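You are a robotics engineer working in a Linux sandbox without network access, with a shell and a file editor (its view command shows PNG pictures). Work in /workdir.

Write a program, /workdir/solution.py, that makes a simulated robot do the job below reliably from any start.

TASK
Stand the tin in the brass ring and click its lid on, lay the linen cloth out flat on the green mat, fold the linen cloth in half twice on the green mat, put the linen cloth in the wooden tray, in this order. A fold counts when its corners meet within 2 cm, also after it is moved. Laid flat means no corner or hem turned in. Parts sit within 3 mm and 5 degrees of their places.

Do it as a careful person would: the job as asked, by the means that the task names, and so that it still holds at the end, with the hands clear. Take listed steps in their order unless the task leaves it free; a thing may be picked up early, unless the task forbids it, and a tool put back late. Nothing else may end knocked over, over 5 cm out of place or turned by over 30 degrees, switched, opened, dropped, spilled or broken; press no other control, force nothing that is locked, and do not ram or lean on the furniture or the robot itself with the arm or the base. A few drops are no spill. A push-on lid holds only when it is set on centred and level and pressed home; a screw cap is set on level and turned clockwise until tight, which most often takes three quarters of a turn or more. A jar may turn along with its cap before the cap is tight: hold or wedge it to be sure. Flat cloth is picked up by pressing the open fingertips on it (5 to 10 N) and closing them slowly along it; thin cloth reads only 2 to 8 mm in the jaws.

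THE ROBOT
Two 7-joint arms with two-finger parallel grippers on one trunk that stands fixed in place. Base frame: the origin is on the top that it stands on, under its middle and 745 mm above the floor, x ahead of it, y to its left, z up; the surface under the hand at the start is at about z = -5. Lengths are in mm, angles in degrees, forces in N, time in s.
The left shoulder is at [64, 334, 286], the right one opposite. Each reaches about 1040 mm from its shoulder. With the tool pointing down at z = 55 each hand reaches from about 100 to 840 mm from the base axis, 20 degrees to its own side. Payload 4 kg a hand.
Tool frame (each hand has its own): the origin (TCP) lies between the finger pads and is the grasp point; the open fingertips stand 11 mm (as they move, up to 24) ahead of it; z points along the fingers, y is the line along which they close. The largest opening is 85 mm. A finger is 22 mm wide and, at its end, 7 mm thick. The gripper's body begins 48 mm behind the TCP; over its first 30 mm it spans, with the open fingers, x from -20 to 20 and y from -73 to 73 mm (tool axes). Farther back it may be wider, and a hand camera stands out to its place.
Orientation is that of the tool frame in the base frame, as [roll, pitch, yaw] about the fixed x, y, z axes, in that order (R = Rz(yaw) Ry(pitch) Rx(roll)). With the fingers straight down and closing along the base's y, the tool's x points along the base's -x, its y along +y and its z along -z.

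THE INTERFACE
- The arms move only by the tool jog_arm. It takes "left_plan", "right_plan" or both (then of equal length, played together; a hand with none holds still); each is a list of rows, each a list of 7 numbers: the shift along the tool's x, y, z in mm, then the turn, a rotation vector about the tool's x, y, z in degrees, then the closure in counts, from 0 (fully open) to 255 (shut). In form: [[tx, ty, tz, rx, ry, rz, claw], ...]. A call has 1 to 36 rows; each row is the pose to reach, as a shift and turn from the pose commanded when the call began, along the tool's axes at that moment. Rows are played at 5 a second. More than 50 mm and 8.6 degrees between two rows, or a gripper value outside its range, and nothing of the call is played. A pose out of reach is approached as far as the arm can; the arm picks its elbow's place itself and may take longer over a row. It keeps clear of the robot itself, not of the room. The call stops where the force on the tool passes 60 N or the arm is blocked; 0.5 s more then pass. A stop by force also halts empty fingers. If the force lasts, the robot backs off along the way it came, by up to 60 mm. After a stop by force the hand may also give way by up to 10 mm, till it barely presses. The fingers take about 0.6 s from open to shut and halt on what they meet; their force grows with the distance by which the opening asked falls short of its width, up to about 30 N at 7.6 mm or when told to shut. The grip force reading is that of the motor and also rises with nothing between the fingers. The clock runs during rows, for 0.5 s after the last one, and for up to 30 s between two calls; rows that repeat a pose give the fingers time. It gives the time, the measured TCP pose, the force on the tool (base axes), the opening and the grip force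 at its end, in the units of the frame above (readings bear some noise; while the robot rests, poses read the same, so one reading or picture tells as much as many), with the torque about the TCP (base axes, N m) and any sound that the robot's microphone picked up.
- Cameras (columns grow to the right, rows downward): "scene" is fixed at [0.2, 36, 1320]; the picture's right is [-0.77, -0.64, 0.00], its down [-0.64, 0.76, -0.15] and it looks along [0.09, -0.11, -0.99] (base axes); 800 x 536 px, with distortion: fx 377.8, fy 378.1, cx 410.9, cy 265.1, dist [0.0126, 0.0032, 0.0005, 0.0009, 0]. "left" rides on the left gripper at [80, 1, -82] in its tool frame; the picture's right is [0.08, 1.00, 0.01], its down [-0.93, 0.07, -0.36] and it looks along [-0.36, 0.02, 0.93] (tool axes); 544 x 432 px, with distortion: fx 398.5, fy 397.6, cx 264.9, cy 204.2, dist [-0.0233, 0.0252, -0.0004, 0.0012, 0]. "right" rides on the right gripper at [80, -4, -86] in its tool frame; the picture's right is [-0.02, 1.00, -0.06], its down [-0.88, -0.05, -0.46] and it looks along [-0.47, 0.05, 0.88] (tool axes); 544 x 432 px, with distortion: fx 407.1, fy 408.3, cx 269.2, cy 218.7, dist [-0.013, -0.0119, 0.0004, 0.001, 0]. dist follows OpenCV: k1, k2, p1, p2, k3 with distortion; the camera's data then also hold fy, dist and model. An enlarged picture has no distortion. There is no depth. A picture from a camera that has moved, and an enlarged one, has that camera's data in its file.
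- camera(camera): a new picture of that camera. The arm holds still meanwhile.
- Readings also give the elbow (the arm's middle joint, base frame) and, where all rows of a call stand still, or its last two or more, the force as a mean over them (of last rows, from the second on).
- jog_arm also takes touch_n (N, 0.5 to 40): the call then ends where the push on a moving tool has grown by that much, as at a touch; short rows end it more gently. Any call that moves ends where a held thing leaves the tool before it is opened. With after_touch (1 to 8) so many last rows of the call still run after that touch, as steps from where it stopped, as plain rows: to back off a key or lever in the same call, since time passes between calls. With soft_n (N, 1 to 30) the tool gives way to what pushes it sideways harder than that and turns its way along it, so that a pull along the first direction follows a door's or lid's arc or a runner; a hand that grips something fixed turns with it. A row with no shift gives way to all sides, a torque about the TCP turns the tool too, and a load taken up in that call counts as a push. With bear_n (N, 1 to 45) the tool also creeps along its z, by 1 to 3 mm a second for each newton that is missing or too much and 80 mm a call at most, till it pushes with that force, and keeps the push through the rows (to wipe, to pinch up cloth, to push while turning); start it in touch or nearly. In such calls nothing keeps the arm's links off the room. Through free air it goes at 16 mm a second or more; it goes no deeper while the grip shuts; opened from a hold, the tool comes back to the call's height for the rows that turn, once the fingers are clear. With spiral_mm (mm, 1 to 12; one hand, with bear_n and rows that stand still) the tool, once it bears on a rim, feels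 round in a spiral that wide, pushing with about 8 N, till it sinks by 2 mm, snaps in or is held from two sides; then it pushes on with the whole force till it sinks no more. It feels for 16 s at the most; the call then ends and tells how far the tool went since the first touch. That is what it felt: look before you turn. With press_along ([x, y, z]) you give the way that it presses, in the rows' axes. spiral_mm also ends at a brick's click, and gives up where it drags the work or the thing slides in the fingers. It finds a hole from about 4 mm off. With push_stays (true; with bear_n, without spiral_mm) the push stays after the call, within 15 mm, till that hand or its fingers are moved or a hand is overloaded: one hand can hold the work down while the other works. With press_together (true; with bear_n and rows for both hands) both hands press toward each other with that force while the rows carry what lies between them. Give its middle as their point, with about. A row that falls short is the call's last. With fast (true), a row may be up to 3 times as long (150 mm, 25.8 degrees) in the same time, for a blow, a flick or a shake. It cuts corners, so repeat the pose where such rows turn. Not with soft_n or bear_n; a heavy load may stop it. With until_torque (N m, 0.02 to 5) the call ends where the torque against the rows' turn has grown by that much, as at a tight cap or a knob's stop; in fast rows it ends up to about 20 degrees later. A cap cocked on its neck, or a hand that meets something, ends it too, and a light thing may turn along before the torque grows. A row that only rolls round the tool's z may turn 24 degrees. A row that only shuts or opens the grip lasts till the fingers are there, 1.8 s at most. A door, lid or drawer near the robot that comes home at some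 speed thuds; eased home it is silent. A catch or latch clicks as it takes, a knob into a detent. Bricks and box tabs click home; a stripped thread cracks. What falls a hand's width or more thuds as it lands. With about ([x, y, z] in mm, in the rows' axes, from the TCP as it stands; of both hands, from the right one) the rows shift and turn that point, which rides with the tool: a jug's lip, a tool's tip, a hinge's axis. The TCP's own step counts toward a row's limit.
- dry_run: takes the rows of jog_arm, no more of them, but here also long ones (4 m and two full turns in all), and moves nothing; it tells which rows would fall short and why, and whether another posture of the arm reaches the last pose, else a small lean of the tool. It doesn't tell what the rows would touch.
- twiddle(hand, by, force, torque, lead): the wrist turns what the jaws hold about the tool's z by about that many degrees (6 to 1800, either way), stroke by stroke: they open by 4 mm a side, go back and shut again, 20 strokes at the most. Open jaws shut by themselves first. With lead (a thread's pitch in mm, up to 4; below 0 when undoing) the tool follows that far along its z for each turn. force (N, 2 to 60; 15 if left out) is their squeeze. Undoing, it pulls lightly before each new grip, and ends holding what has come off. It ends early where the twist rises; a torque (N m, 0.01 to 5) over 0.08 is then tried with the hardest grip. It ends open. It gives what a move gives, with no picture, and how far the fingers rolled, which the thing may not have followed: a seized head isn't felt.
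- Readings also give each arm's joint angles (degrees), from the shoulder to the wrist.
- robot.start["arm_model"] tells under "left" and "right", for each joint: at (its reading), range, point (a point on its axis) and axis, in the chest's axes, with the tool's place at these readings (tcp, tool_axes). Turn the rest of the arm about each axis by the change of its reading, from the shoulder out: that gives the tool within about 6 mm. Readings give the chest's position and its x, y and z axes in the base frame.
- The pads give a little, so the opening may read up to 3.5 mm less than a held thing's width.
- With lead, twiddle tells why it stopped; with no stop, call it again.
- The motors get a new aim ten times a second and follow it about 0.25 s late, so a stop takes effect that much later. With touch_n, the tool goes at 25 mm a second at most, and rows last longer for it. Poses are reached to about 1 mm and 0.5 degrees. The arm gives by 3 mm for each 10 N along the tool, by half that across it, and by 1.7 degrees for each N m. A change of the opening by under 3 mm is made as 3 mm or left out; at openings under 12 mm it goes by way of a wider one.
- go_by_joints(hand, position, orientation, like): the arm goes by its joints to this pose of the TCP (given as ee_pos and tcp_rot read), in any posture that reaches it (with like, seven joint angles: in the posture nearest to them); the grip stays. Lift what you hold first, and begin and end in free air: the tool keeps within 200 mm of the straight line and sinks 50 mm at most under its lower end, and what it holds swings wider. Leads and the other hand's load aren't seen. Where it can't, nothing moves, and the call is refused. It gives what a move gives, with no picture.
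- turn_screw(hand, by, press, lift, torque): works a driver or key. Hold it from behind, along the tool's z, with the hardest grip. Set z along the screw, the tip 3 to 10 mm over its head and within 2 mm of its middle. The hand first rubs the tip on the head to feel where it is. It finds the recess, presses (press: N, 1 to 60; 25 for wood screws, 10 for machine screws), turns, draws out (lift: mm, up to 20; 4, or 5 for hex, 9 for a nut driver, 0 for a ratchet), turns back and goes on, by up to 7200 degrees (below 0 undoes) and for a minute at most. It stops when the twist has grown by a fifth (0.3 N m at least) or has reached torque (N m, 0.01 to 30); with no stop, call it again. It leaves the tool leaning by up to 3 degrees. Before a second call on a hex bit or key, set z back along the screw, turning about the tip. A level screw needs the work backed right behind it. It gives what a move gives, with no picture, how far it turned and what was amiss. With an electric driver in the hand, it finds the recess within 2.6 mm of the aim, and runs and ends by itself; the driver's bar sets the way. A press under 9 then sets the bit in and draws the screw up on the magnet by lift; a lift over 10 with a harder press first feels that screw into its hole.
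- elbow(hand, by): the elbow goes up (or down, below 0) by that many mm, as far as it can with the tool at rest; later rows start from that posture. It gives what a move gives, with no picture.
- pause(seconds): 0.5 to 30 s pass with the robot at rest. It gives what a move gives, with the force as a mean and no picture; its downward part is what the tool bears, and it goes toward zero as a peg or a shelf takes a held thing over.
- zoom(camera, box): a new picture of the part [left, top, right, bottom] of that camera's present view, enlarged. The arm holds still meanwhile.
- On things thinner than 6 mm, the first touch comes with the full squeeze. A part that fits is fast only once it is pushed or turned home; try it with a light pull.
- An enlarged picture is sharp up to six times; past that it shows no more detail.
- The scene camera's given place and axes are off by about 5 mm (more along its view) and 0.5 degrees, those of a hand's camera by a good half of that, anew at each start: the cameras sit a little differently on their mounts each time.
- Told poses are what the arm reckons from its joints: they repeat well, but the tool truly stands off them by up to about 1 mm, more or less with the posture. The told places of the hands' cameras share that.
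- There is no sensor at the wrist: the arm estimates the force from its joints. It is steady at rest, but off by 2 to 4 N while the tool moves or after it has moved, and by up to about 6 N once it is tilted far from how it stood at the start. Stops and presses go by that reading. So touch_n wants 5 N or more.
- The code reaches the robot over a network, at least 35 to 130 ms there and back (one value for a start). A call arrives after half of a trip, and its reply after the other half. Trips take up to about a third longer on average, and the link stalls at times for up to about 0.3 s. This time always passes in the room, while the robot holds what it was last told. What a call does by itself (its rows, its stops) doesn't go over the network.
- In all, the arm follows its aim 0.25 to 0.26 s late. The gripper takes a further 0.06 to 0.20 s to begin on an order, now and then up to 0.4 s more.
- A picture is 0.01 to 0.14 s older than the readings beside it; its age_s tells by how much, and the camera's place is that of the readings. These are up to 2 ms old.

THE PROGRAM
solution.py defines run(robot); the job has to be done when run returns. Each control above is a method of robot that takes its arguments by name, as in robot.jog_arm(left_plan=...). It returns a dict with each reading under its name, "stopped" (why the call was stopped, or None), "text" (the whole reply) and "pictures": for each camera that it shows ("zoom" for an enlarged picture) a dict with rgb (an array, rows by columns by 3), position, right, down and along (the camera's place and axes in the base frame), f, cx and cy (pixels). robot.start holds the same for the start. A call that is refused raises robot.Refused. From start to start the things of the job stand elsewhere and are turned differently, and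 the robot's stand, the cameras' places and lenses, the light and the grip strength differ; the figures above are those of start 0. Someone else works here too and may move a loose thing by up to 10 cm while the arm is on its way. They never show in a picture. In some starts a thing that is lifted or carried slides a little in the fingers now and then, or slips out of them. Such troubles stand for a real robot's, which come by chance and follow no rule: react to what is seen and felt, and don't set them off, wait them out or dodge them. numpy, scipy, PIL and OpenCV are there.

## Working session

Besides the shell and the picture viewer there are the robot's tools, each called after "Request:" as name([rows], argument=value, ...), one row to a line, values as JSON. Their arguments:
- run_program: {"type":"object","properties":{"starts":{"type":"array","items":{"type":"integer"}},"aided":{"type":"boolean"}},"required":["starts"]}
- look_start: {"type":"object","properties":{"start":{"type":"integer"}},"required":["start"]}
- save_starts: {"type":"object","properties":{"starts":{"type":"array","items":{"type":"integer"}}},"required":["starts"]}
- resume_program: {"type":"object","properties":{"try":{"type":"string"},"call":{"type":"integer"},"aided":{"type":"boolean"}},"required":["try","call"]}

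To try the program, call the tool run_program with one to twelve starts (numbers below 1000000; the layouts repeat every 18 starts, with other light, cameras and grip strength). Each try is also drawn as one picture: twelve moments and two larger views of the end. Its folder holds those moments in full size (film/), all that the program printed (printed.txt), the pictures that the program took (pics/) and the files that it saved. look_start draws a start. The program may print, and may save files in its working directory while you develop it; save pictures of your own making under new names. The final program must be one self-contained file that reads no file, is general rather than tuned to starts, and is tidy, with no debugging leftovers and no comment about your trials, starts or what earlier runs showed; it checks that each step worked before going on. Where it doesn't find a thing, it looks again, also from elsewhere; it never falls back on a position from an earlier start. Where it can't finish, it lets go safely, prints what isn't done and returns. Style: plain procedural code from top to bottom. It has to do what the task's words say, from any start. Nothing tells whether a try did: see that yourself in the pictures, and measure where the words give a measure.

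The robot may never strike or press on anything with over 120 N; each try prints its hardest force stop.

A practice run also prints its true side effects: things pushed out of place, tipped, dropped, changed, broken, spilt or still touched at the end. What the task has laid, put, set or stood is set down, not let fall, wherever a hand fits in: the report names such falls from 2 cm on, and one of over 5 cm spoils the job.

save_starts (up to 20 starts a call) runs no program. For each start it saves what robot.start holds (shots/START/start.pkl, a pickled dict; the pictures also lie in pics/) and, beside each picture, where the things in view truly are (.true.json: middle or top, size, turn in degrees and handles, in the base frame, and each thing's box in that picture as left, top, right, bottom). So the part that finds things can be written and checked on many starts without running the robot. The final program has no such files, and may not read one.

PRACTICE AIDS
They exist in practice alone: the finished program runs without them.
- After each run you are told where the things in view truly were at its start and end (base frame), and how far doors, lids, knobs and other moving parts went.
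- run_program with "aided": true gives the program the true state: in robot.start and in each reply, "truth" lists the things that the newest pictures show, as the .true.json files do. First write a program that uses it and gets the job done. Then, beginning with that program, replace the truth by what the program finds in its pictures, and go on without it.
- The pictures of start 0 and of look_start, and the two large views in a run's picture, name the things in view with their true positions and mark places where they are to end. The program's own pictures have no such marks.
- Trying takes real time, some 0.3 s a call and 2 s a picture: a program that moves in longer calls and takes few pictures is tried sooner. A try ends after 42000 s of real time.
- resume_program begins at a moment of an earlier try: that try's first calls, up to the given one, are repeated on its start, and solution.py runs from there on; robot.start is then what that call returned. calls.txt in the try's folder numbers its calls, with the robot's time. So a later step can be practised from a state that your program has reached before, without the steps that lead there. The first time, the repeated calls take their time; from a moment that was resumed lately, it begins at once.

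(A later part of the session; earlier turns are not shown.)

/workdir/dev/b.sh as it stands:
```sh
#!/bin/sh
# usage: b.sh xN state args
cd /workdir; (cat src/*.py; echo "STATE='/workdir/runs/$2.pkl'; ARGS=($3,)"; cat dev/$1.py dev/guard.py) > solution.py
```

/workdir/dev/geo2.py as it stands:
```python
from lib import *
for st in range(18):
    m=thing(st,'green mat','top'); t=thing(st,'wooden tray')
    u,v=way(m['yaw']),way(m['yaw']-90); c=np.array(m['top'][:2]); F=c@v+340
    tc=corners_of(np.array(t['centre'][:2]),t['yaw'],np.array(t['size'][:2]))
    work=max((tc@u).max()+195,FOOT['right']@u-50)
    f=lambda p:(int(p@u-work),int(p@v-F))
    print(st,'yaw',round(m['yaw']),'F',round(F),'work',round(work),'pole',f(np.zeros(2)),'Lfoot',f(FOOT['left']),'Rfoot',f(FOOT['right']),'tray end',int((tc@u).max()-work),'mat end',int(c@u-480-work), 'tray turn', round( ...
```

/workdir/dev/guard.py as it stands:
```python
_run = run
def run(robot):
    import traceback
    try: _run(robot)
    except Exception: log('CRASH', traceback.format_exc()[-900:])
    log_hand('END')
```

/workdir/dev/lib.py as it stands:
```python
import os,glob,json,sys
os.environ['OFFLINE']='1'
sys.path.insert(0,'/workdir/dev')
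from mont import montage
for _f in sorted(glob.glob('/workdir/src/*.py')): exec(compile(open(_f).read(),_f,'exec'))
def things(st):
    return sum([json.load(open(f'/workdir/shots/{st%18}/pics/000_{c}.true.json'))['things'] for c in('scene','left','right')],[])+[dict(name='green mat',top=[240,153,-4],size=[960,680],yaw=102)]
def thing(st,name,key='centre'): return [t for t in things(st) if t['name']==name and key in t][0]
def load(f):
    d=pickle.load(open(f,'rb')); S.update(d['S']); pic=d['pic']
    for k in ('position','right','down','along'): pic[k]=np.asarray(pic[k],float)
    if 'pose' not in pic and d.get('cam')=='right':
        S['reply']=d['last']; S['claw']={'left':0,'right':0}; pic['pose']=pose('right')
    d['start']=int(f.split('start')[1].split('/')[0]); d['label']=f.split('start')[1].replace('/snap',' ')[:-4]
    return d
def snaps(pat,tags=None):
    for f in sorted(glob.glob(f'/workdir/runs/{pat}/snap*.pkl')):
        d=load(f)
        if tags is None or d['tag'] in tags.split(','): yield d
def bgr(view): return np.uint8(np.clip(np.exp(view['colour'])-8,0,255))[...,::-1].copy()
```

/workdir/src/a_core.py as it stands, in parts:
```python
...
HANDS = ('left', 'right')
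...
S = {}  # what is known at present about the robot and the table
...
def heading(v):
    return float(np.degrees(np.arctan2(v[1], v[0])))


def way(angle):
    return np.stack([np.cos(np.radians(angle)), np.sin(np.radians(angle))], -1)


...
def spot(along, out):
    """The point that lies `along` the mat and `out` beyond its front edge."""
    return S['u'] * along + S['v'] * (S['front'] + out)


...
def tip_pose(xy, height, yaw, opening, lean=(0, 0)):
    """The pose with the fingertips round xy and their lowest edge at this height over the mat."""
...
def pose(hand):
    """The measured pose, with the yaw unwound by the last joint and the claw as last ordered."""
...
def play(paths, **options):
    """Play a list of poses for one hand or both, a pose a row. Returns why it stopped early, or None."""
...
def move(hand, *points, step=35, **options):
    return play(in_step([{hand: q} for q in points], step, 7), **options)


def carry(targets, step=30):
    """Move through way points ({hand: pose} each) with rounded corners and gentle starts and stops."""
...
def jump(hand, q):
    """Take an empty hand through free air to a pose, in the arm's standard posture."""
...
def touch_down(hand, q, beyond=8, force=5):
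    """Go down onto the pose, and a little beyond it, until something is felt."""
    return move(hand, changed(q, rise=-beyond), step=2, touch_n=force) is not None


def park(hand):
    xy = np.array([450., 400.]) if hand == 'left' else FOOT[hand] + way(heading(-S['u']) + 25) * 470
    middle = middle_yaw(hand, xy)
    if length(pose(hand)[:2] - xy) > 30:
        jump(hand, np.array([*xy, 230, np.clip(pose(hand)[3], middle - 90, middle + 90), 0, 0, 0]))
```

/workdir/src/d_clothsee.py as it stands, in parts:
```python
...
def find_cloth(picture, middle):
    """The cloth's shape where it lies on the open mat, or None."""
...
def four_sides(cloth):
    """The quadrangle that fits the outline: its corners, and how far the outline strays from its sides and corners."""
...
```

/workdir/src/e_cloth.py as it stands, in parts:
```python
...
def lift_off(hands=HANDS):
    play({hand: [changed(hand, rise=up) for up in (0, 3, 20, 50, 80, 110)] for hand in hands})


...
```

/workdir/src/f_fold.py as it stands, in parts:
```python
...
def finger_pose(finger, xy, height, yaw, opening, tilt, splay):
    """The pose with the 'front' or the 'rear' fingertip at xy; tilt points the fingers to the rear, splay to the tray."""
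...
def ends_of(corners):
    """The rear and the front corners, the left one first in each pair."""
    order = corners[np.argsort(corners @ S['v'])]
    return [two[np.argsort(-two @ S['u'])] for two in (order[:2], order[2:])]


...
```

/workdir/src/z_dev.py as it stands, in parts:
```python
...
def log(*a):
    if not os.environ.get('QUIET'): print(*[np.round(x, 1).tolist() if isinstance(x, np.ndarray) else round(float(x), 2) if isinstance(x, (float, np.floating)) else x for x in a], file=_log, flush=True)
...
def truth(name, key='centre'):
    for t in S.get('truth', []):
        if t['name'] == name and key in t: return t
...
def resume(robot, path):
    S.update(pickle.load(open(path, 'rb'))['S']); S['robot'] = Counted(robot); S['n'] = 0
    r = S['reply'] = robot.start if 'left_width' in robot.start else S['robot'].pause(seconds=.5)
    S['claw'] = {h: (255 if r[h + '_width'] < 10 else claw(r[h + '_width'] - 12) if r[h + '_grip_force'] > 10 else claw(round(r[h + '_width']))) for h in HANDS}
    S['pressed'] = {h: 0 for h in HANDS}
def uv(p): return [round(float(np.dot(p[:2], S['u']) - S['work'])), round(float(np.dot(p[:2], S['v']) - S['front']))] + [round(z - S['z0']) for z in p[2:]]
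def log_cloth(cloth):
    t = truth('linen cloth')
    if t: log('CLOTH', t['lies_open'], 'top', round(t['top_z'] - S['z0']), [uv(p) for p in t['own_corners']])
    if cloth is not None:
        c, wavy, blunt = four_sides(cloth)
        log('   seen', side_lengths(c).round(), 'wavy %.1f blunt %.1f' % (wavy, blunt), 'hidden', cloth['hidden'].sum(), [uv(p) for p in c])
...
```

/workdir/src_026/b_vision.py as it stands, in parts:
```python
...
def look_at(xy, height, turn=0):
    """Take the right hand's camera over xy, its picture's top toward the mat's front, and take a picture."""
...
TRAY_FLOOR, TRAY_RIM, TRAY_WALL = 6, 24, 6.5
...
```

View /workdir/out/m1.png

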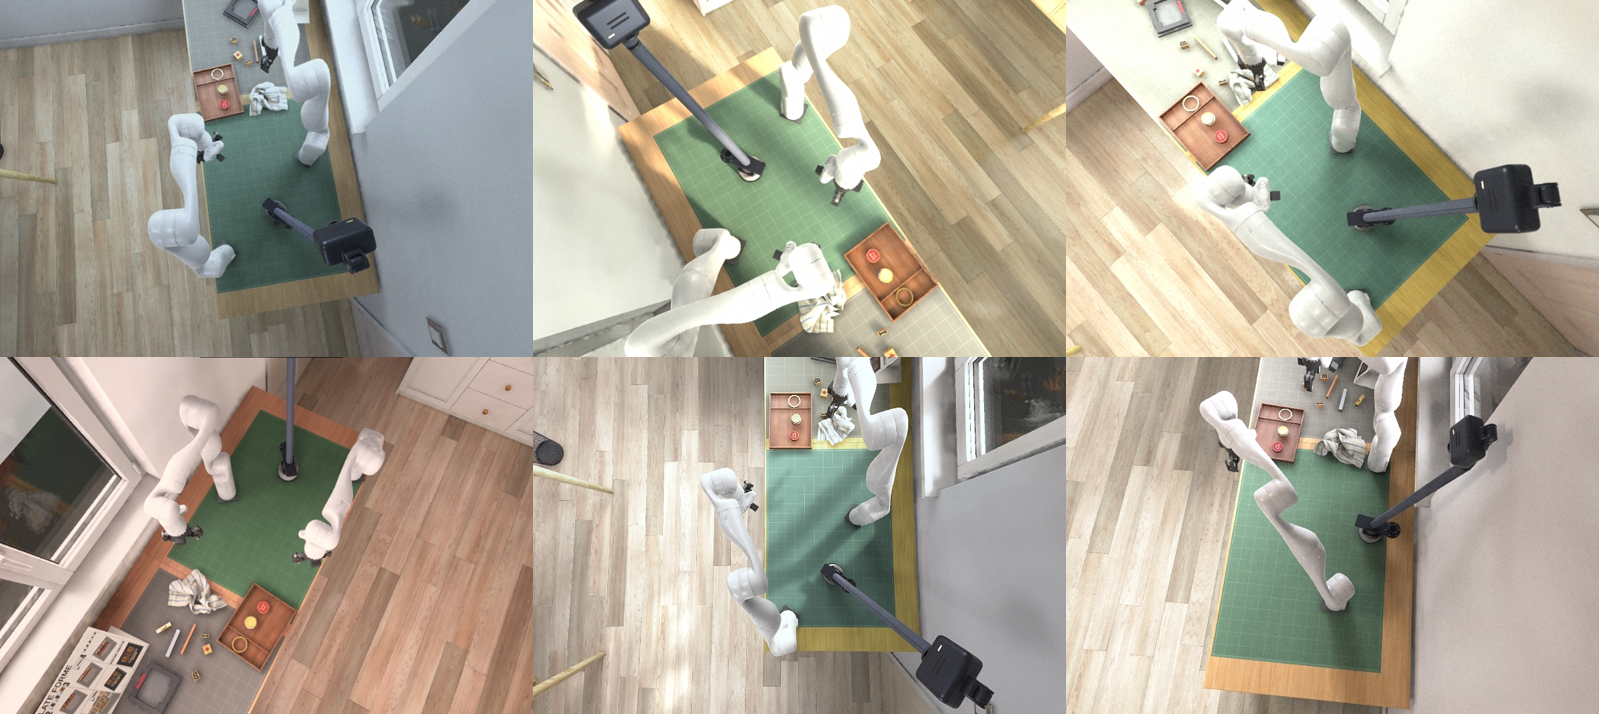

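```bash
cd /workdir; for k in 10 11 12 13 14; do echo "=== x$k"; grep -v "^def state\|S\['truth'\]\|t = truth\|r = S\['reply'\]" dev/x$k.py | cut -c1-220; done; for d in runs/0{27,28,29,30,31,32,33,34,35,36,37,38,39,40,41,42,43,44}_*; do echo $d $(grep -o "GAP [0-9]*" $d/log.txt | tail -1) $(grep -c . $d/log.txt); done
```

```text
=== x10
def corners():
    return (np.array(truth('linen cloth')['own_corners'])[:, :2] - S['m']) @ S['ef'][0]
def run(robot):
    resume(robot, STATE)
    P = np.array(truth('linen cloth')['own_corners'])[:, :2]; P = P[np.argsort(P @ S['u'])]
    a, b = P[:2].mean(0), P[2:].mean(0); e = unit(b - a); m = (a + b) / 2; f = way(heading(e) - 90); h = 'left'
    S['m'], S['ef'] = m, np.array([e, f]); last = (np.array(truth('linen cloth')['own_corners'])[:, :2] - m) @ e
    jump(h, tip_pose(m, 60, heading(f), 48))
    for at, W, W1, press, lean in ARGS:
        q = tip_pose(m + e * at - f * 20, 0, heading(f), W, -f * lean)
        move(h, changed(q, rise=30), changed(q, rise=8)); touch_down(h, q); base = pose(h)
        rows = [changed(base, rise=tip_ahead(w) - tip_ahead(W) - press, opening=w) for w in (W, *np.linspace(W, W1, 6), W1)]
        log((at, W, W1, press, lean), 'Fz', r['left_ft_force'][2], 'T %.2f' % (np.array(r['left_torque'][:2]) @ f), 'w', r['left_width'], 'moved top+,top-,low-,low+', (now - last).round()); last = now
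        play({h: rows[::-1]}); now = corners(); log('     back', (now - last).round()); last = now
        move(h, changed(base, rise=5), changed(base, rise=30))
=== x11
def fold2(corners, W, press, up, n):
    crease, hems = sorted(across(corners)[1], key=lambda xy: xy @ S['v'])
    axis, square, half = heading(hems - crease), heading(S['u']), S['side'] / 2
    S['m'], S['ef'] = hems, way(np.array([axis + 90, axis]))
    crease, hems = crease + way(axis) * 9, hems - way(axis) * 22
    middle, span = (crease + hems) / 2, length(hems - crease)
    lean = 14
    left = tip_pose(hems, 0, axis, W, -way(axis) * lean); right = tip_pose(crease, 0, axis, PINCH)
    jump('right', changed(right, height=135)); jump('left', changed(left, left[:2] + way(axis) * 60, height=135))
    play(in_step([{'left': changed(left, rise=up), 'right': changed(right, rise=up)} for up in (45, 20, 8)], 25, 7))
    touch_down('right', right); touch_down('left', left); base = pose('left')
    row = lambda w, up: changed(base, rise=tip_ahead(w) - tip_ahead(W) + up, opening=w)
    play({'right': gathering('right'), 'left': [row(W, -2.6)]})
    if up: move('right', changed('right', rise=up), step=8)
    play({'left': [row(W, -press / 2)] + [row(w, -press) for w in (W, *np.linspace(W, 13, n), 0, 0)]}); state('shut')
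    carry([pair(middle, axis, span, 30, lean=lean), pair(middle, axis, span, half - 5, lean=lean)], 25)
    state('hung')
def run(robot):
    resume(robot, STATE)
    c = four_sides(find_cloth(pickle.load(open(STATE, 'rb'))['pic'], spot(S['work'], -175)))[0]
    fold2(c, *ARGS)
=== x12
def feel_edge():
    yaw = heading(S['u']) + 90
    q = hold_pose('left', spot(S['work'] + 40, 62), -12, yaw)
    jump('left', changed(q, height=135)); move('left', q)
    log(move('left', changed(q, q[:2] - S['v'] * 55), step=2, touch_n=5))
    S['edge'] = tip_place(pose('left')) @ S['v'] - S['front'] - 11; log('edge', S['edge']); log_hand('edge', 'left')
    move('left', q, changed(q, height=135))
def fold1(corners, over):
    right, left = sorted(across(corners)[0], key=lambda xy: xy @ S['u'])
    middle, axis, span, square = (left + right) / 2, heading(left - right), length(left - right) - 26, heading(S['u'])
    pinch({hand: min(pinch_poses(hand, middle + SIDE[hand] * way(axis) * span / 2, axis), key=lambda q: abs(q[3] - axis)) for hand in HANDS})
    half, span = S['side'] / 2, span - 2
    outside = spot(S['work'], 75)
    carry([pair(middle, axis, span, 30), pair(middle + S['v'] * 30, square, span, half)], 25)
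    carry([pair(outside, square, span, half), pair(outside, square, span, 25)], 25)
    carry([pair(spot(S['work'], out), square, span, h) for out, h in ((-60, 12), (S['edge'] + over - half + 20, 6))], 20)
    state('f1 laid')
    let_go(square)
    return four_sides(look_at_cloth())[0]
def run(robot):
    resume(robot, STATE)
    c = four_sides(find_cloth(pickle.load(open(STATE, 'rb'))['pic'], spot(S['work'], -175)))[0]; S['side'] = side_lengths(c).mean()
    feel_edge()
    fold1(c, 13)
    jump('right', tip_pose(spot(S['work'] - 260, 25), 30, heading(S['u']), 85, S['u'] * 30)); state('side', 'right')
    look_at_cloth()
=== x13
def scoop_pose(along, out, z, w, lean):
    q = np.array([0, 0, 0, heading(S['u']), *(-S['v'] * lean), claw(w)]); axes = tool_axes(q)
    q[:3] = lifted(spot(along, S['edge'] + out), S['z0'] + z) + axes[:, 1] * w / 2 - axes[:, 2] * tip_ahead(w)
    return q
def fold2(corners, lean, offset, end_lean, end_yaw, end_pitch):
    crease, hems = sorted(across(corners)[1], key=lambda xy: xy @ S['v'])
    square, half = heading(S['u']), S['side'] / 2
    crease = crease + S['v'] * 9; along = hems @ S['u'] + offset
    pinch({'right': tip_pose(crease, 0, square + 90, PINCH)})
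    path = [scoop_pose(along, *p, lean) for p in ((40, 110, 44), (32, -18, 44), (2.5, -18, 44), (2.5, 1, 44), (0, 5, 44), (-3, 7, 44))]
    jump('left', path[0]); move('left', path[1]); state('before')
    move('left', *path[2:], step=5); state('under')
    play({'left': [scoop_pose(along, -3, 7, w, lean) for w in (36, 28, 20, 13, 0, 0)]}); state('shut'); log_hand('shut')
    hems = tip_place(pose('left')); axis = square + wrap(heading(hems - crease) - square)
    middle, span = (crease + hems) / 2, length(hems - crease)
    def both(middle, a, height, t):
        return {'left': hold_pose('left', middle + way(a) * span / 2, height + 8 * (1 - t), a + 90 + end_yaw * t, 0, -way(a) * (lean + (end_lean - lean) * t) + way(a + 90) * end_pitch * t),
                'right': hold_pose('right', middle - way(a) * span / 2, height, a + 180)}
    outside = spot(S['work'] + 10, 85)
    carry([both(middle, axis, 30, 0), both(middle, axis, half - 5, 0)], 16)
    state('hung'); state('hung', 'right')
    carry([both(middle + (outside - middle) * t, axis + (square - axis) * t, half - 5, t) for t in np.linspace(0, 1, 9)] + [both(outside, square, 25, 1)], 20)
    carry([both(spot(S['work'], out), square, height, 1) for out, height in ((-100, 14), (-half - 15, 8))], 20)
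    state('laid'); state('laid', 'right'); log_hand('laid')
    let_go(square); park('left')
    look_at(spot(S['work'], -110), 330); state('end', 'scene')
def run(robot):
    resume(robot, STATE)
    c = four_sides(find_cloth(pickle.load(open(STATE, 'rb'))['pic'], spot(S['work'], -175)))[0]
    fold2(c, *ARGS)
=== x14
def fold1(corners, along, over):
    right, left = sorted(across(corners)[0], key=lambda xy: xy @ S['u'])
    middle, axis, span, square = (left + right) / 2, heading(left - right), length(left - right) - 26, heading(S['u'])
    turns = (0, 180)
    pinch({hand: min(pinch_poses(hand, middle + SIDE[hand] * way(axis) * span / 2, axis), key=lambda q: abs(q[3] - axis - turn)) for hand, turn in zip(HANDS, turns)})
    half, span = S['side'] / 2, span - 2
    out = S['edge'] + over - half + 2
    air = spot(along + 215, out + 15)
    carry([pair(middle, axis, span, 30, turns), pair(middle, axis, span, half + 15, turns)], 25)
    carry([pair(middle + (air - middle) * t, axis + (square - 90 - axis) * t, span, half + 15, turns) for t in np.linspace(0, 1, 9)], 25)
    state('air')
    carry([pair(spot(along + du, out + dv), square - 90, span, h, turns) for du, dv, h in ((185, 10, half - 25), (50, 0, 25), (25, 0, 8), (0, 0, 6))], 18)
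    state('f1 laid'); log_hand('laid')
    let_go(square - 90)
    return four_sides(look_at_cloth())[0]
def run(robot):
    resume(robot, STATE)
    c = four_sides(find_cloth(pickle.load(open(STATE, 'rb'))['pic'], spot(S['work'], -175)))[0]; S['side'] = side_lengths(c).mean()
    S['edge'] = 11.4
    fold1(c, S['work'] - 70, 14)
runs/027_start39 39
runs/028_start39 11
runs/029_start39 GAP 165 10
runs/030_start39 GAP 22 11
runs/031_start39 10
runs/032_start39 7
runs/033_start39 12
runs/034_start39 GAP 134 12
runs/035_start39 21
runs/036_start39 GAP 114 4
runs/037_start39 GAP 30 4
runs/038_start39 GAP 336 23
runs/039_start39 GAP 50 17
runs/040_start39 GAP 26 17
runs/041_start39 GAP 338 13
runs/042_start39 GAP 25 26
runs/043_start39 GAP 15 25
runs/044_start39 GAP 8 25
```

```bash
cd /workdir; grep -n "FOLD1" -A60 runs/045_start50/log.txt | cut -c1-230 | tail -62; cd dev; python3 geo2.py
```

```text
160:FOLD1
161-  snap 36 cloth call 235 t 584.1
162-  snap 37 cloth call 237 t 585.5
163-CLOTH 0.51 top 13 [[9, -309, 2], [12, -311, 8], [12, 20, -2], [12, 23, -4]]
164-   seen [307.0, 166.0, 304.0, 168.0] wavy 3.7 blunt 1.5 hidden 173 [[15, -4], [15, -311], [-152, -308], [-153, -4]]
165-NOTE excess [-3.0, -1.0] wavy 4 blunt 1 gap 7
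166-overhang [16.6, 20.2]
167-under l t 600.4 rt 1004 call 241 [451.7, -75.6, 21.9, 130.3, -4.4, -18.0, 0.0] F [2.6, 1.1, -2.9] w 84.8 0.1 J [34, 50, -4, 91, -25, 34, 33]
168-under r t 600.4 rt 1004 call 241 [540.6, -185.7, 20.9, 129.0, -11.7, -9.4, 0.0] F [-0.5, -1.0, 0.1] w 85.3 0.0 J [20, 54, 2, 77, 4, 62, -73]
169-CLOTH 0.5 top 20 [[9, -309, 2], [12, -311, 8], [11, 13, 17], [11, 13, 16]]
170-scooped l t 603.6 rt 1014 call 243 [474.9, -55.5, 26.9, 129.8, -1.0, -15.0, 255.0] F [-0.3, -1.4, 1.7] w 2.1 37.7 J [35, 48, -1, 91, -22, 34, 32]
171-scooped r t 603.6 rt 1014 call 243 [564.5, -167.2, 23.6, 128.6, -7.7, -6.7, 255.0] F [-1.2, -0.8, -0.1] w 2.1 37.9 J [21, 54, 1, 76, 3, 59, -73]
172-CLOTH 0.47 top 32 [[13, -305, 2], [20, -301, 8], [4, 4, 32], [3, 4, 23]]
173-over l t 610.5 rt 1040 call 245 [240.8, -236.1, 27.7, 130.1, 7.2, -8.2, 255.0] F [1.6, -3.2, 1.3] w 2.1 37.5 J [84, 50, 16, 86, -13, 35, -15]
174-over r t 610.5 rt 1040 call 245 [337.3, -351.7, 27.4, 129.8, -0.5, 0.4, 255.0] F [-1.8, 0.8, 1.0] w 2.1 37.6 J [-6, 31, -1, 137, 1, 12, -46]
175-CLOTH 0.24 top 33 [[15, -306, 2], [22, -304, 6], [9, -292, 32], [9, -290, 23]]
176-FOLD2 [0, 0]
177-  snap 38 cloth call 253 t 628.1
178-    round lid on the tin 0.4
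179-    tray [630.0, -475.0] 128.5 [320.0, 244.0] 0.72 43
180-bay [605.6, -444.0] 128.5 [227.9, 231.0] {'name': 'wooden tray', 'top': [603.0, -443.0, 1.0], 'size': [225.0, 231.0], 'yaw': 128.0}
181-  snap 39 cloth call 255 t 631.9
182-CLOTH 0.26 top 14 [[15, -306, 1], [22, -304, 2], [12, -321, 1], [10, -309, 6]]
183-   seen [179.0, 166.0, 169.0, 171.0] wavy 6.3 blunt 7.8 hidden 0 [[20, -142], [20, -322], [-147, -318], [-151, -149]]
184-NOTE excess [10.0, -3.0, -1.0, 2.0] wavy 6 blunt 8 gap 19
185-splays {'right': 0, 'left': 38}
186-pinned l t 649.6 rt 1073 call 260 [349.2, -142.3, 22.8, 129.9, 15.7, -35.9, 147.0] F [-0.7, -0.4, 2.0] w 35.7 0.2 J [57, 47, 4, 123, 20, -31, -26]
187-pinned r t 649.6 rt 1073 call 260 [439.8, -263.7, 20.5, 126.2, -7.9, -5.8, 147.0] F [-0.6, -0.7, 5.0] w 36.3 0.1 J [14, 42, 2, 109, 4, 38, -70]
188-crease l t 652.0 rt 1082 call 261 [336.9, -153.1, 26.1, 130.2, 16.1, -35.8, 255.0] F [1.4, 1.2, 4.3] w 4.8 9.7 J [60, 47, 5, 123, 17, -30, -26]
189-crease r t 652.0 rt 1082 call 261 [426.0, -273.8, 22.4, 126.4, -8.5, -6.2, 255.0] F [-0.3, -0.7, -0.1] w 3.6 12.3 J [14, 41, 3, 112, 4, 38, -69]
190-CLOTH 0.25 top 21 [[16, -312, 1], [23, -311, 2], [13, -326, 1], [23, -286, 6]]
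191-in tray l t 666.1 rt 1143 call 265 [608.9, -340.7, 40.1, 128.5, 23.7, -30.2, 255.0] F [-0.8, -1.6, 3.4] w 2.1 38.0 J [47, 71, -10, 47, 16, 24, -8]
192-in tray r t 666.1 rt 1143 call 265 [700.7, -457.9, 32.3, 128.7, 0.1, -0.3, 255.0] F [-0.7, -0.9, 0.2] w 3.6 12.3 J [-9, 62, 7, 55, -6, 63, -37]
193-CLOTH 0.25 top 36 [[-294, -211, 7], [-297, -220, 10], [-298, -222, 12], [-284, -188, 12]]
194-TRAY
195-  snap 40 bay call 273 t 683.2
196-CLOTH 0.27 top 27 [[-295, -211, 7], [-297, -220, 10], [-300, -221, 13], [-286, -191, 12]]
197-   seen [176.0, 171.0, 170.0, 164.0] wavy 7.4 blunt 8.4 hidden 0 [[-298, -46], [-290, -222], [-461, -219], [-462, -50]]
198-NOTE excess [7.0, 2.0, 0.0, -5.0] wavy 7 blunt 8 gap 34
199-END l t 683.2 rt 1159 call 273 [449.6, 399.7, 230.3, 128.3, -0.2, 0.1, 0.0] F [1.2, -0.4, -1.9] w 85.3 0.1 J [-11, 17, -1, 102, 0, 62, 62]
200-END r t 683.2 rt 1159 call 273 [555.1, -476.3, 257.0, 218.8, 9.0, 11.3, 0.0] F [-0.9, -0.4, 0.5] w 85.3 0.0 J [-25, 28, 0, 81, -15, 68, 69]
0 yaw 139 F 350 work -312 pole (311, -349) Lfoot (482, -61) Rfoot (50, -559) tray end -224 mat end -293 tray turn 5
1 yaw 134 F 357 work -266 pole (266, -357) Lfoot (461, -85) Rfoot (-12, -543) tray end -195 mat end -280 tray turn 0
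2 yaw 132 F 377 work -296 pole (296, -377) Lfoot (501, -111) Rfoot (11, -553) tray end -195 mat end -350 tray turn -7
3 yaw 145 F 389 work -288 pole (288, -389) Lfoot (428, -84) Rfoot (50, -625) tray end -205 mat end -307 tray turn 4
4 yaw 129 F 358 work -344 pole (344, -357) Lfoot (562, -103) Rfoot (50, -518) tray end -246 mat end -317 tray turn -1
5 yaw 130 F 316 work -341 pole (341, -315) Lfoot (555, -57) Rfoot (50, -482) tray end -261 mat end -333 tray turn 1
6 yaw 142 F 367 work -300 pole (300, -367) Lfoot (456, -70) Rfoot (50, -590) tray end -296 mat end -381 tray turn -4
7 yaw 132 F 336 work -289 pole (288, -335) Lfoot (493, -70) Rfoot (3, -511) tray end -195 mat end -281 tray turn 3
8 yaw 123 F 337 work -331 pole (330, -336) Lfoot (574, -106) Rfoot (21, -465) tray end -195 mat end -303 tray turn 4
9 yaw 121 F 398 work -336 pole (335, -398) Lfoot (587, -176) Rfoot (21, -516) tray end -195 mat end -286 tray turn 3
10 yaw 123 F 312 work -266 pole (266, -312) Lfoot (510, -82) Rfoot (-43, -441) tray end -195 mat end -300 tray turn 5
11 yaw 128 F 359 work -341 pole (340, -359) Lfoot (563, -108) Rfoot (43, -515) tray end -195 mat end -272 tray turn 3
12 yaw 128 F 296 work -330 pole (329, -296) Lfoot (552, -45) Rfoot (32, -452) tray end -195 mat end -263 tray turn -4
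13 yaw 123 F 332 work -309 pole (309, -331) Lfoot (553, -101) Rfoot (0, -461) tray end -195 mat end -295 tray turn -3
14 yaw 129 F 329 work -344 pole (344, -329) Lfoot (562, -75) Rfoot (50, -490) tray end -257 mat end -339 tray turn -1
15 yaw 138 F 374 work -315 pole (315, -374) Lfoot (491, -89) Rfoot (50, -579) tray end -227 mat end -304 tray turn 2
16 yaw 125 F 355 work -355 pole (354, -354) Lfoot (590, -116) Rfoot (50, -494) tray end -326 mat end -325 tray turn 0
17 yaw 102 F 607 work -101 pole (100, -606) Lfoot (410, -479) Rfoot (-234, -616) tray end -195 mat end -279 tray turn -5
```

```bash
cd /workdir; cut -c1-200 runs/035_start39/log.txt; for k in 029 030 031 032 033 034 036 037 038; do echo == $k; cut -c1-210 runs/${k}_start39/log.txt | grep -v "^END\|snap"; done; for k in 6 7 8 9; do echo "=== x$k"; grep -v "^def state\|S\['truth'\]\|t = truth\|r = S\['reply'\]" dev/x$k.py | cut -c1-200; done
```

```text
(0, 48, 26, 14, 0) Fz 30.9 T 0.48 w 27.2 moved top+,top-,low-,low+ [-15.0, 11.0, 10.0, -12.0]
     back [-4.0, 11.0, 10.0, -4.0]
   ! 520.7 {'stopped': 'stopped in row 2 (left hand): the held thing left the tool; the commanded pose is now the measured one'}
(0, 48, 26, 7, 0) Fz 15.6 T 0.39 w 25.5 moved top+,top-,low-,low+ [-10.0, 12.0, 3.0, -5.0]
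     back [0.0, -2.0, 0.0, 0.0]
   ! 530.8 {'stopped': 'stopped in row 2 (left hand): the held thing left the tool; the commanded pose is now the measured one'}
(0, 48, 26, 3, 0) Fz 7.6 T 0.47 w 26.0 moved top+,top-,low-,low+ [-5.0, 6.0, 1.0, -3.0]
     back [5.0, -4.0, -3.0, 5.0]
(0, 48, 26, 7, 14) Fz 16.7 T 0.35 w 26.0 moved top+,top-,low-,low+ [-8.0, 2.0, 3.0, -4.0]
     back [2.0, -1.0, 0.0, 2.0]
   ! 554.9 {'stopped': 'stopped in row 2 (left hand): the held thing left the tool; the commanded pose is now the measured one'}
(0, 48, 26, 3, 14) Fz 8.0 T 0.07 w 25.5 moved top+,top-,low-,low+ [-5.0, 6.0, 5.0, -5.0]
     back [5.0, -3.0, -0.0, 5.0]
(-60, 48, 26, 3, 0) Fz 5.6 T 0.24 w 26.0 moved top+,top-,low-,low+ [1.0, 8.0, 2.0, 0.0]
     back [0.0, -8.0, -6.0, 0.0]
(60, 48, 26, 3, 0) Fz 7.5 T 0.31 w 26.0 moved top+,top-,low-,low+ [-13.0, 0.0, 0.0, -6.0]
     back [13.0, 0.0, 0.0, 6.0]
(0, 48, 26, 1, 0) Fz 2.6 T 0.26 w 25.5 moved top+,top-,low-,low+ [-5.0, 4.0, 0.0, -5.0]
     back [2.0, -1.0, 0.0, 0.0]
END l t 591.2 rt 217 call 58 [378.7, 90.5, 49.0, 69.0, -0.2, -0.0, 111.0] F [-1.1, -1.6, -1.4] w 48.5 0.0 J [30, 36, -9, 115, 10, 31, 65]
END r t 591.2 rt 217 call 58 [315.9, -41.1, 466.0, 234.9, 8.5, 17.1, 0.0] F [0.6, -1.2, -0.6] w 85.2 0.1 J [40, -3, -3, 83, -7, 82, 12]
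== 029
down [(70.5, 0.8), (70.5, 0.4)] top 6 [[164, 0, 1], [-167, -4, 1], [-170, -9, 0], [162, -2, 0]] GAP 334
half [(50.0, 2.1), (49.2, 1.3)] top 16 [[154, 1, 1], [-159, -6, 1], [-162, -11, 0], [152, 0, 0]] GAP 316
shut [(12.5, 25.3), (6.5, 5.4)] top 24 [[138, -3, 1], [-142, -16, 1], [-146, -22, 0], [139, -7, 0]] GAP 285
hung [(12.5, 25.1), (6.5, 5.5)] top 182 [[0, -14, 30], [-20, -29, 15], [-26, -65, 0], [61, -94, 0]] GAP 105
laid [(12.5, 26.0), (6.5, 5.8)] top 25 [[82, 33, 0], [55, 45, 0], [-81, 56, 0], [-35, 60, 0]] GAP 165
   refused right [329.0, 48.0, 224.0, 235.0, 8.0, 17.0, 0.0] it found no way there; nothing moved
end [(18.5, 0.1), (84.0, 0.0)] top 21 [[82, 33, 0], [55, 45, 0], [-81, 56, 0], [-35, 61, 0]] GAP 165
== 030
down [(75.5, 0.2), (42.0, 0.3)] top 6 [[164, 0, 1], [-167, -4, 1], [-170, -9, 0], [162, -2, 0]] GAP 334
raised [(76.0, 1.4), (2.5, 18.4)] top 41 [[163, -15, 1], [-163, -22, 1], [-165, -27, 0], [161, -16, 0]] GAP 328
half [(59.2, 2.1), (2.5, 18.3)] top 41 [[158, -13, 1], [-158, -21, 1], [-161, -26, 0], [156, -14, 0]] GAP 320
shut [(2.8, 26.9), (2.5, 18.1)] top 41 [[134, 5, 1], [-131, -1, 1], [-144, -10, 0], [135, 1, 0]] GAP 279
hung [(2.8, 26.6), (2.5, 18.4)] top 196 [[13, 7, 35], [3, 8, 37], [9, -1, 21], [9, -3, 31]] GAP 19
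laid [(3.2, 27.2), (2.5, 18.4)] top 40 [[106, 28, 0], [96, 36, 3], [89, 42, 1], [102, 29, 2]] GAP 22
   refused right [329.0, 48.0, 224.0, 235.0, 8.0, 17.0, 0.0] it found no way there; nothing moved
end [(18.5, 0.0), (84.5, 0.0)] top 17 [[108, 29, 0], [97, 37, 3], [90, 41, 1], [102, 29, 2]] GAP 22
== 031
raised 7.6 85.5 0.2 top 41 [[163, -14], [-162, -20], [-165, -24], [160, -14]]
(55, -2.6) 6.4 54.8 2.4 top 41 [[149, -4], [-154, -17], [-157, -22], [148, -6]]
(85, -2.6) 5.7 85.2 0.3 top 41 [[149, -4], [-154, -17], [-156, -21], [148, -6]]
(70, -2.6) 6.1 70.5 3.1 top 41 [[140, 1], [-150, -13], [-153, -18], [140, -2]]
(60, -2.6) 8.5 61.2 2.7 top 41 [[136, 4], [-145, -10], [-148, -14], [135, 1]]
(30, 6) -1.1 30.0 0.1 top 41 [[136, 4], [-146, -10], [-148, -14], [136, 0]]
(13, 6) -0.5 14.0 3.0 top 41 [[137, 3], [-146, -10], [-149, -15], [136, 0]]
(0, 6) 0.2 11.5 26.3 top 41 [[137, 3], [-146, -10], [-149, -15], [136, 0]]
== 032
raised 6.9 85.2 0.6 top 41 [[164, -13], [-163, -21], [-164, -26], [161, -13]]
(60, -2.6) 7.1 59.5 2.3 top 41 [[133, 6], [-145, -11], [-155, -22], [131, 5]]
   ! 542.0 {'stopped': 'stopped in row 3 (left hand): the held thing left the tool; the commanded pose is now the measured one'}
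(0, 6) -1.2 29.2 3.2 top 41 [[133, 6], [-141, -9], [-152, -19], [131, 4]]
again 1.2 2.8 27.0 top 40 [[132, 8], [-129, -3], [-152, -19], [130, 6]]
== 033
down r t 520.8 rt 13 call 4 [329.8, -38.1, 19.6, 70.2, -0.0, 0.0, 129.0] F [-0.3, 0.5, -2.6] w 42.0 0.1 J [49, 39, 2, 116, -3, 25, -154]
pinch r t 533.4 rt 67 call 5 [330.3, -37.5, 21.2, 70.2, 0.2, 0.3, 255.0] F [-2.2, 1.7, 1.7] w 2.8 8.2 J [49, 38, 2, 116, -4, 25, -154]
pinched 1.3 85.2 2.8 top 16 [[163, -15], [-163, -20], [-166, -24], [161, -15]]
(8, 25) 1.4 85.2 2.8 top 39 [[163, -15], [-163, -22], [-166, -26], [161, -15]]
(20, 45) 1.6 85.2 2.8 top 60 [[164, -18], [-163, -26], [-165, -31], [161, -18]]
(35, 60) 1.4 85.2 2.8 top 74 [[163, -23], [-162, -30], [-163, -35], [160, -23]]
(50, 72) 1.5 85.2 2.8 top 86 [[160, -27], [-157, -33], [-159, -38], [157, -26]]
(65, 85) 1.5 85.2 2.8 top 100 [[154, -31], [-152, -36], [-153, -42], [151, -30]]
(80, 100) 1.4 85.2 2.8 top 114 [[149, -34], [-145, -42], [-146, -47], [146, -33]]
(95, 120) 1.5 85.2 2.8 top 135 [[140, -35], [-130, -50], [-129, -55], [137, -33]]
== 034
raised [(85.5, 0.6), (3.5, 3.4)] top 41 [[163, -14, 1], [-162, -22, 1], [-165, -27, 0], [161, -14, 0]] GAP 328
seeded [(75.5, 3.9), (3.5, 2.5)] top 41 [[161, -13, 1], [-161, -23, 1], [-163, -27, 0], [158, -14, 0]] GAP 324
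down [(48.5, 0.2), (3.5, 2.9)] top 41 [[161, -13, 1], [-160, -23, 1], [-163, -27, 0], [158, -14, 0]] GAP 324
shut [(2.0, 26.6), (3.5, 2.9)] top 41 [[146, -1, 1], [-150, -16, 1], [-162, -29, 0], [144, -4, 0]] GAP 309
hung [(2.0, 26.9), (3.5, 2.7)] top 184 [[4, -6, 14], [3, -10, 21], [-53, -59, 0], [59, -80, 0]] GAP 113
laid [(2.0, 26.4), (4.0, 3.4)] top 26 [[103, -48, 0], [95, -48, 1], [20, 1, 0], [-15, 15, 0]] GAP 134
rolled [(2.0, 26.7), (4.0, 3.9)] top 26 [[103, -49, 0], [95, -48, 1], [20, 1, 0], [-14, 15, 0]] GAP 134
rolled l t 563.6 rt 199 call 23 [273.8, 30.1, 26.0, 145.0, 28.5, 16.4, 255.0] F [1.2, 0.0, -0.3] w 2.0 26.7 J [69, 46, -15, 118, -121, -50, 82]
end [(84.8, 0.1), (84.8, 0.0)] top 28 [[103, -49, 0], [95, -48, 1], [20, 1, 0], [-14, 15, 0]] GAP 134
== 036
shut 547.2 30.3 [(8.0, 14.3), (2.0, 27.0)] top 36 [[142, 0, 1], [-145, -6, 1], [-156, -18, 0], [140, -1, 0]] GAP 299
hung 550.3 -0.5 [(2.0, 26.6), (2.0, 26.8)] top 183 [[2, -3, 18], [-15, -7, 22], [-45, -50, 0], [63, -86, 0]] GAP 114
== 037
shut 646.3 28.5 [(2.8, 26.8), (3.5, 4.2)] top 36 [[130, 8, 1], [-132, 1, 1], [-142, -8, 0], [131, 4, 0]] GAP 273
hung 649.3 -0.9 [(2.8, 27.0), (3.5, 3.7)] top 192 [[18, 11, 35], [-4, 9, 38], [0, -4, 17], [3, 0, 30]] GAP 30
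== 038
stopped in row 23 (left hand): the force on the tool changed by as much as was asked; the commanded pose now lies on the row's line, as far along as the tool got
edge 11.43
edge l t 464.1 rt 661 call 4 [440.6, 191.8, 8.3, 234.7, 0.3, 0.1, 255.0] F [0.3, 0.1, -0.5] w 0.0 20.2 J [22, 41, 2, 115, -3, 24, -72]
down l t 481.9 rt 677 call 12 [221.4, 88.6, 19.5, 145.1, 0.1, 0.1, 129.0] F [-0.1, 0.2, 1.3] w 42.5 0.1 J [56, 33, 0, 136, 0, 11, -21]
down r t 481.9 rt 677 call 12 [477.4, -89.9, 19.5, 145.0, 0.0, -0.1, 129.0] F [0.1, 0.0, -0.1] w 42.8 0.1 J [30, 45, 1, 99, -1, 36, -64]
pinch l t 485.2 rt 685 call 13 [221.9, 87.9, 21.1, 144.9, 0.2, -0.2, 255.0] F [-0.8, -1.2, 6.4] w 2.0 26.5 J [56, 33, 0, 136, 0, 11, -21]
pinch r t 485.2 rt 685 call 13 [477.9, -89.2, 21.3, 145.0, 0.3, 0.1, 255.0] F [0.4, 0.3, 2.3] w 2.0 26.4 J [30, 45, 1, 99, -1, 36, -64]
f1 laid call 17 [(2.0, 26.4), (2.0, 27.4)] top 22 0.49 [[169, 23, -5], [-163, 24, 0], [-167, 20, 0], [163, 24, -6]] GAP 336
CLOTH 0.51 top 5 [[169, 23, -5], [-163, 25, 0], [-167, 20, -1], [163, 24, -6]]
   seen [136.0, 336.0, 137.0, 338.0] wavy 3.9 blunt 0.3 hidden 344 [[171, -4], [168, -141], [-168, -141], [-167, -4]]
CRASH Traceback (most recent call last):
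  File "solution.py", line 1444, in run
    try: _run(robot)
         ~~~~^^^^^^^
  File "solution.py", line 1439, in run
    jump('right', tip_pose(spot(S['work'] - 260, 25), 30, heading(S['u']), 85, S['u'] * 30)); state('side', 'right')
    ~~~~^^^^^^^^^^^^^^^^^^^^^^^^^^^^^^^^^^^^^^^^^^^^^^^^^^^^^^^^^^^^^^^^^^^^^^^^^^^^^^^^^^^^
  File "solution.py", line 219, in jump
    raise GiveUp('a pose is out of the %s arm\'s reach' % hand)
<run_path>.GiveUp: a pose is out of the right arm's reach

=== x6
def gather(hand, until, press=2.6, step=5):
    wide = 85 - S['claw'][hand] / 3
    return [changed(hand, rise=tip_ahead(w) - tip_ahead(wide) - (press if w >= until else -1.5), opening=w) for w in (wide, *np.arange(wide, 12, -step), 0, 0)]
def fold2(corners, W, until, raise_first, WR=None, untilR=0):
    crease, hems = sorted(across(corners)[1], key=lambda xy: xy @ S['v'])
    axis, square, half = heading(hems - crease), heading(S['u']), S['side'] / 2
    S['m'], S['ef'] = hems, way(np.array([axis + 90, axis]))
    crease, hems = crease + way(axis) * 9, hems - way(axis) * 22
    middle, span = (crease + hems) / 2, length(hems - crease)
    lean = 14
    left = tip_pose(hems, 0, axis, W, -way(axis) * lean); right = tip_pose(crease, 0, axis, WR or W)
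    jump('right', changed(right, height=135)); jump('left', changed(left, left[:2] + way(axis) * 60, height=135))
    play(in_step([{'left': changed(left, rise=up), 'right': changed(right, rise=up)} for up in (45, 20, 8)], 25, 7))
    touch_down('right', right); touch_down('left', left)
    state('down')
    if raise_first:
        rows = gather('left', until)
        play({'right': gather('right', untilR), 'left': rows[:1]})
        play({'right': [changed('right', pose('right')[:2] + way(axis) * up ** 2 / 250, rise=up) for up in np.linspace(3, raise_first, 4)]})
        state('raised')
        play({'left': rows[:5]}); state('half'); play({'left': rows[5:]})
    else:
        rows = {'left': gather('left', until), 'right': gather('right', untilR)}
        play({h: r[:6] for h, r in rows.items()}); state('half'); play({h: r[6:] for h, r in rows.items()})
    state('shut')
    outside = spot(S['work'] + 40, 85)
    carry([pair(middle, axis, span, 30, lean=lean), pair(middle, axis, span, half - 5, lean=lean)], 16)
    state('hung')
    carry([pair(middle + (outside - middle) * t, axis + (square - axis) * t, span, half - 5, lean=lean)
           for t in np.linspace(0, 1, 9)] + [pair(outside, square, span, 25, lean=lean)], 20)
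    carry([pair(spot(S['work'] + 40, out), square, span, height, lean=lean) for out, height in ((-100, 14), (-half - 25, 8))], 20)
    state('laid')
    let_go(square)
    look_at(spot(S['work'] + 40, -110), 330); state('end', 'scene')
def run(robot):
    resume(robot, STATE)
    c = four_sides(find_cloth(pickle.load(open(STATE, 'rb'))['pic'], spot(S['work'], -175)))[0]
    fold2(c, *ARGS)
=== x7
def run(robot):
    resume(robot, STATE)
    corners = four_sides(find_cloth(pickle.load(open(STATE, 'rb'))['pic'], spot(S['work'], -175)))[0]
    crease, hems = sorted(across(corners)[1], key=lambda xy: xy @ S['v'])
    axis = heading(hems - crease); S['m'], S['ef'] = hems, way(np.array([axis + 90, axis]))
    crease, hems = crease + way(axis) * 9, hems - way(axis) * 22
    W = 85
    left = tip_pose(hems, 0, axis, W, -way(axis) * 14); right = tip_pose(crease, 0, axis, 42)
    jump('right', changed(right, height=135)); jump('left', changed(left, left[:2] + way(axis) * 60, height=135))
    play(in_step([{'left': changed(left, rise=up), 'right': changed(right, rise=up)} for up in (45, 20, 8)], 25, 7))
    touch_down('right', right); touch_down('left', left); base = pose('left')
    row = lambda w, up: changed(base, rise=tip_ahead(w) - tip_ahead(W) + up, opening=w)
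    play({'right': gathering('right'), 'left': [row(W, -2.6)]})
    play({'right': [changed('right', pose('right')[:2] + way(axis) * up ** 2 / 250, rise=up) for up in np.linspace(3, ARGS[0], 4)]})
    state('raised')
    for steps in ARGS[1:]:
        play({'left': [row(*s) for s in steps]}); state(str(steps[-1]))
    e, f = S['ef']
    def P(w, up, side=0, roll=0, yaw=0):
        q = tip_pose(tip_place(base) + e * side, up + 1, axis + yaw, w, -f * 14 + e * roll); return q
    for name, steps in eval(TRIES):
        if opening('left') < 6: break
        play({'left': [P(*s) for s in steps]}); state(name)
=== x8
def run(robot):
    resume(robot, STATE)
    corners = four_sides(find_cloth(pickle.load(open(STATE, 'rb'))['pic'], spot(S['work'], -175)))[0]
    crease, hems = sorted(across(corners)[1], key=lambda xy: xy @ S['v'])
    axis = heading(hems - crease); S['m'], S['ef'] = hems, way(np.array([axis + 90, axis])); e, f = S['ef']
    crease = crease + way(axis) * 9
    pinch({'right': tip_pose(crease, 0, axis, ARGS[0])})
    jump('left', tip_pose(hems + f * 110, 30, axis + 180, 85, -f * 25))
    state('pinched')
    for fwd, up in ARGS[1:]:
        move('right', tip_pose(crease + f * fwd, up, axis, 0), step=8); state(str((fwd, up)))
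=== x9
def fold2(corners, seed, W, up, roll):
    crease, hems = sorted(across(corners)[1], key=lambda xy: xy @ S['v'])
    axis, square, half = heading(hems - crease), heading(S['u']), S['side'] / 2
    S['m'], S['ef'] = hems, way(np.array([axis + 90, axis]))
    crease, hems = crease + way(axis) * 9, hems - way(axis) * 24
    middle, span = (crease + hems) / 2, length(hems - crease)
    lean = 14
    left = tip_pose(hems, 0, axis, 85, -way(axis) * lean); right = tip_pose(crease, 0, axis, PINCH)
    jump('right', changed(right, height=135)); jump('left', changed(left, left[:2] + way(axis) * 60, height=135))
    play(in_step([{'left': changed(left, rise=up), 'right': changed(right, rise=up)} for up in (45, 20, 8)], 25, 7))
    touch_down('right', right); touch_down('left', left); base = pose('left')
    row = lambda w, up: changed(base, rise=tip_ahead(w) - tip_ahead(85) + up, opening=w)
    play({'right': gathering('right'), 'left': [row(85, -2.6)]})
    move('right', changed('right', rise=up), step=8); state('raised')
    play({'left': [row(w, -3) for w in np.linspace(85, 85 - seed, 4)]}); state('seeded')
    play({'left': [row(85 - seed, 14), row(85 - seed, 14), row(W, 14), row(W, 14)]})
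    touch_down('left', row(W, 0)); state('down')
    play({'left': gathering('left')}); state('shut')
    along = S['work'] - 50
    outside = spot(along + 90, 85)
    carry([pair(middle, axis, span, 30, lean=lean), pair(middle, axis, span, half - 5, lean=lean)], 16)
    state('hung')
    carry([pair(middle + (outside - middle) * t, axis + (square - axis) * t, span, half - 5, lean=lean)
           for t in np.linspace(0, 1, 9)] + [pair(outside, square, span, 25, lean=lean)], 20)
    S['m'], S['ef'] = spot(S['work'], 0), np.array([S['u'], S['v']])
    carry([pair(spot(along + du, out), square, span, height, lean=lean) for du, out, height in ((80, -100, 14), (60, -half - 25, 8))], 20)
    state('laid')
    carry([{'left': tip_pose(tip_place(pose('left')), 3, square, 0, -S['u'] * lean + S['v'] * roll)}]); state('rolled'); log_hand('rolled', 'left')
    let_go(square); park('left')
    look_at(spot(S['work'], -110), 330); state('end', 'scene')
def run(robot):
    resume(robot, STATE)
    c = four_sides(find_cloth(pickle.load(open(STATE, 'rb'))['pic'], spot(S['work'], -175)))[0]
    fold2(c, *ARGS)
```

```bash
cd /workdir; cat > dev/x17.py <<'E'
def state(tag, cam='left'):
    S['truth'] = S['robot'].camera(camera=cam).get('truth', [])
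    t = truth('linen cloth')
    if not t: return log(tag, 'unseen')
    P = np.array(t['own_corners'])
    r = S['reply']; log(tag, 'call', S['robot'].calls, 't', r['clock'], [(r[h + '_width'], r[h + '_grip_force'], r[h + '_ft_force'][2]) for h in HANDS], 'top', round(t['top_z'] - S['z0']), t['lies_open'], [uv(p) for p in P], 'GAP %.0f' % np.linalg.norm(P[:, None] - P, axis=-1).max())
def side_view(xy, z=25):
    jump('left', tip_pose(xy + S['u'] * 150, z, heading(S['u']), 85, -S['u'] * 50))
def to_tray(corners, depth, press, aside):
    rear, front = ends_of(corners)
    axis, half = heading(front[0] - front[1]), S['side'] / 2
    middle = front.mean(0) + way(axis + 90) * depth + way(axis) * aside
    W = depth + 10; tilt = np.degrees(2 / W)
    def at(xy, a, z, w=0): return finger_pose('rear', xy, z, a, w, tilt, 0)
    jump('right', at(middle, axis, 115, W)); side_view(middle)
    move('right', at(middle, axis, 40, W), at(middle, axis, 14, W)); touch_down('right', at(middle, axis, 3, W))
    z = pose('right')[2] - at(middle, axis, 0, W)[2]; log('z', z)
    play({'right': [at(middle, axis, z - press, W)] * 2}); state('pinned')
    ws = np.arange(W, 12, -3.5); k = len(ws) * 2 // 3
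    play({'right': [at(middle, axis, z - press, w) for w in ws[:k]]}); state('half')
    play({'right': [at(middle, axis, z - press, w) for w in (*ws[k:], 0, 0)]}); state('shut')
    carry([{'right': at(middle + way(axis + 90) * d, axis, h)} for d, h in ((0, 25), (50, half + 15))], 18)
    side_view(middle + S['u'] * 60, 70); state('hung')
    park('left')
    bay, a, size = S['bay']; f = way(a - 90); bay = bay + way(a) * aside
    end = bay + f * (half / 2 - depth + 8); rim = bay - f * (size[1] / 2 + TRAY_WALL)
    carry([{'right': at(rim - f * 22, a, half + 15)}], 20)
    carry([{'right': q} for q in (at(rim - f * 22, a, half - depth + 12), at(rim + f * 15, a, half - depth), at(end - f * 30, a, 45), at(end, a, 25), at(end, a, TRAY_FLOOR + 7))], 16)
    state('laid', 'right')
    play({'right': [at(end, a, TRAY_FLOOR + 7, w) for w in np.linspace(13, depth + 4, 6)]})
    lift_off(['right'])
    look_at(bay, 330); state('end', 'scene')
def run(robot):
    resume(robot, STATE)
    log_cloth(None)
    c = four_sides(find_cloth(pickle.load(open(STATE, 'rb'))['pic'], spot(S['work'], -175)))[0]
    to_tray(c, *ARGS)
E
sh dev/b.sh x17 045_start50/snap39 "45, 2.5, 10"
```

```text
(no output)
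```

Request:
resume_program(try="045_start50", call=255, aided=true)

```text
start 50: the program ran to its end; ended at 692 s after 26 calls; force stops 0; side effects: none; picture: runs/046_start50/film.png
truly, at the start (base frame, mm): wooden tray middle [628.0, -475.0, 7.0], turned 128.0 degrees; wax tin middle [609.0, -502.0, 17.0], turned 128.0 degrees; tin lid middle [561.0, -424.0, 7.0], turned 128.0 degrees; linen cloth middle [424.0, -641.0, 14.0], its own corners [[449.0, -617.0, -5.0], [435.0, -523.0, 13.0], [332.0, -717.0, -5.0], [484.0, -691.0, -5.0]], 27% lying open; green mat top [120.0, -165.0, -6.0], turned 129.0 degrees; wooden tray top [603.0, -443.0, 1.0], turned 128.0 degrees; letter i block middle [538.0, -673.0, 5.0], turned 84.0 degrees; wooden reglet middle [556.0, -779.0, 4.0], turned 129.0 degrees; spring quoin middle [439.0, -847.0, 11.0], turned -180.0 degrees; metal furniture bar middle [533.0, -862.0, 5.0], turned 114.0 degrees; star block middle [679.0, -723.0, 7.0], turned 141.0 degrees; letter b block middle [673.0, -828.0, 6.0], turned 89.0 degrees
truly, at the end (base frame, mm): wooden tray middle [629.0, -475.0, 7.0], turned 128.0 degrees; wax tin middle [685.0, -579.0, 17.0], turned 128.0 degrees; tin lid middle [685.0, -579.0, 30.0], turned 113.0 degrees; linen cloth middle [586.0, -444.0, 6.0], its own corners [[487.0, -432.0, 1.0], [476.0, -428.0, 4.0], [475.0, -425.0, 6.0], [494.0, -402.0, 5.0]], 25% lying open; green mat top [120.0, -165.0, -6.0], turned 129.0 degrees; wooden tray top [603.0, -443.0, 1.0], turned 128.0 degrees; letter i block middle [538.0, -673.0, 5.0], turned 84.0 degrees; wooden reglet middle [556.0, -779.0, 4.0], turned 129.0 degrees; letter b block middle [673.0, -828.0, 6.0], turned 89.0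 degrees
```

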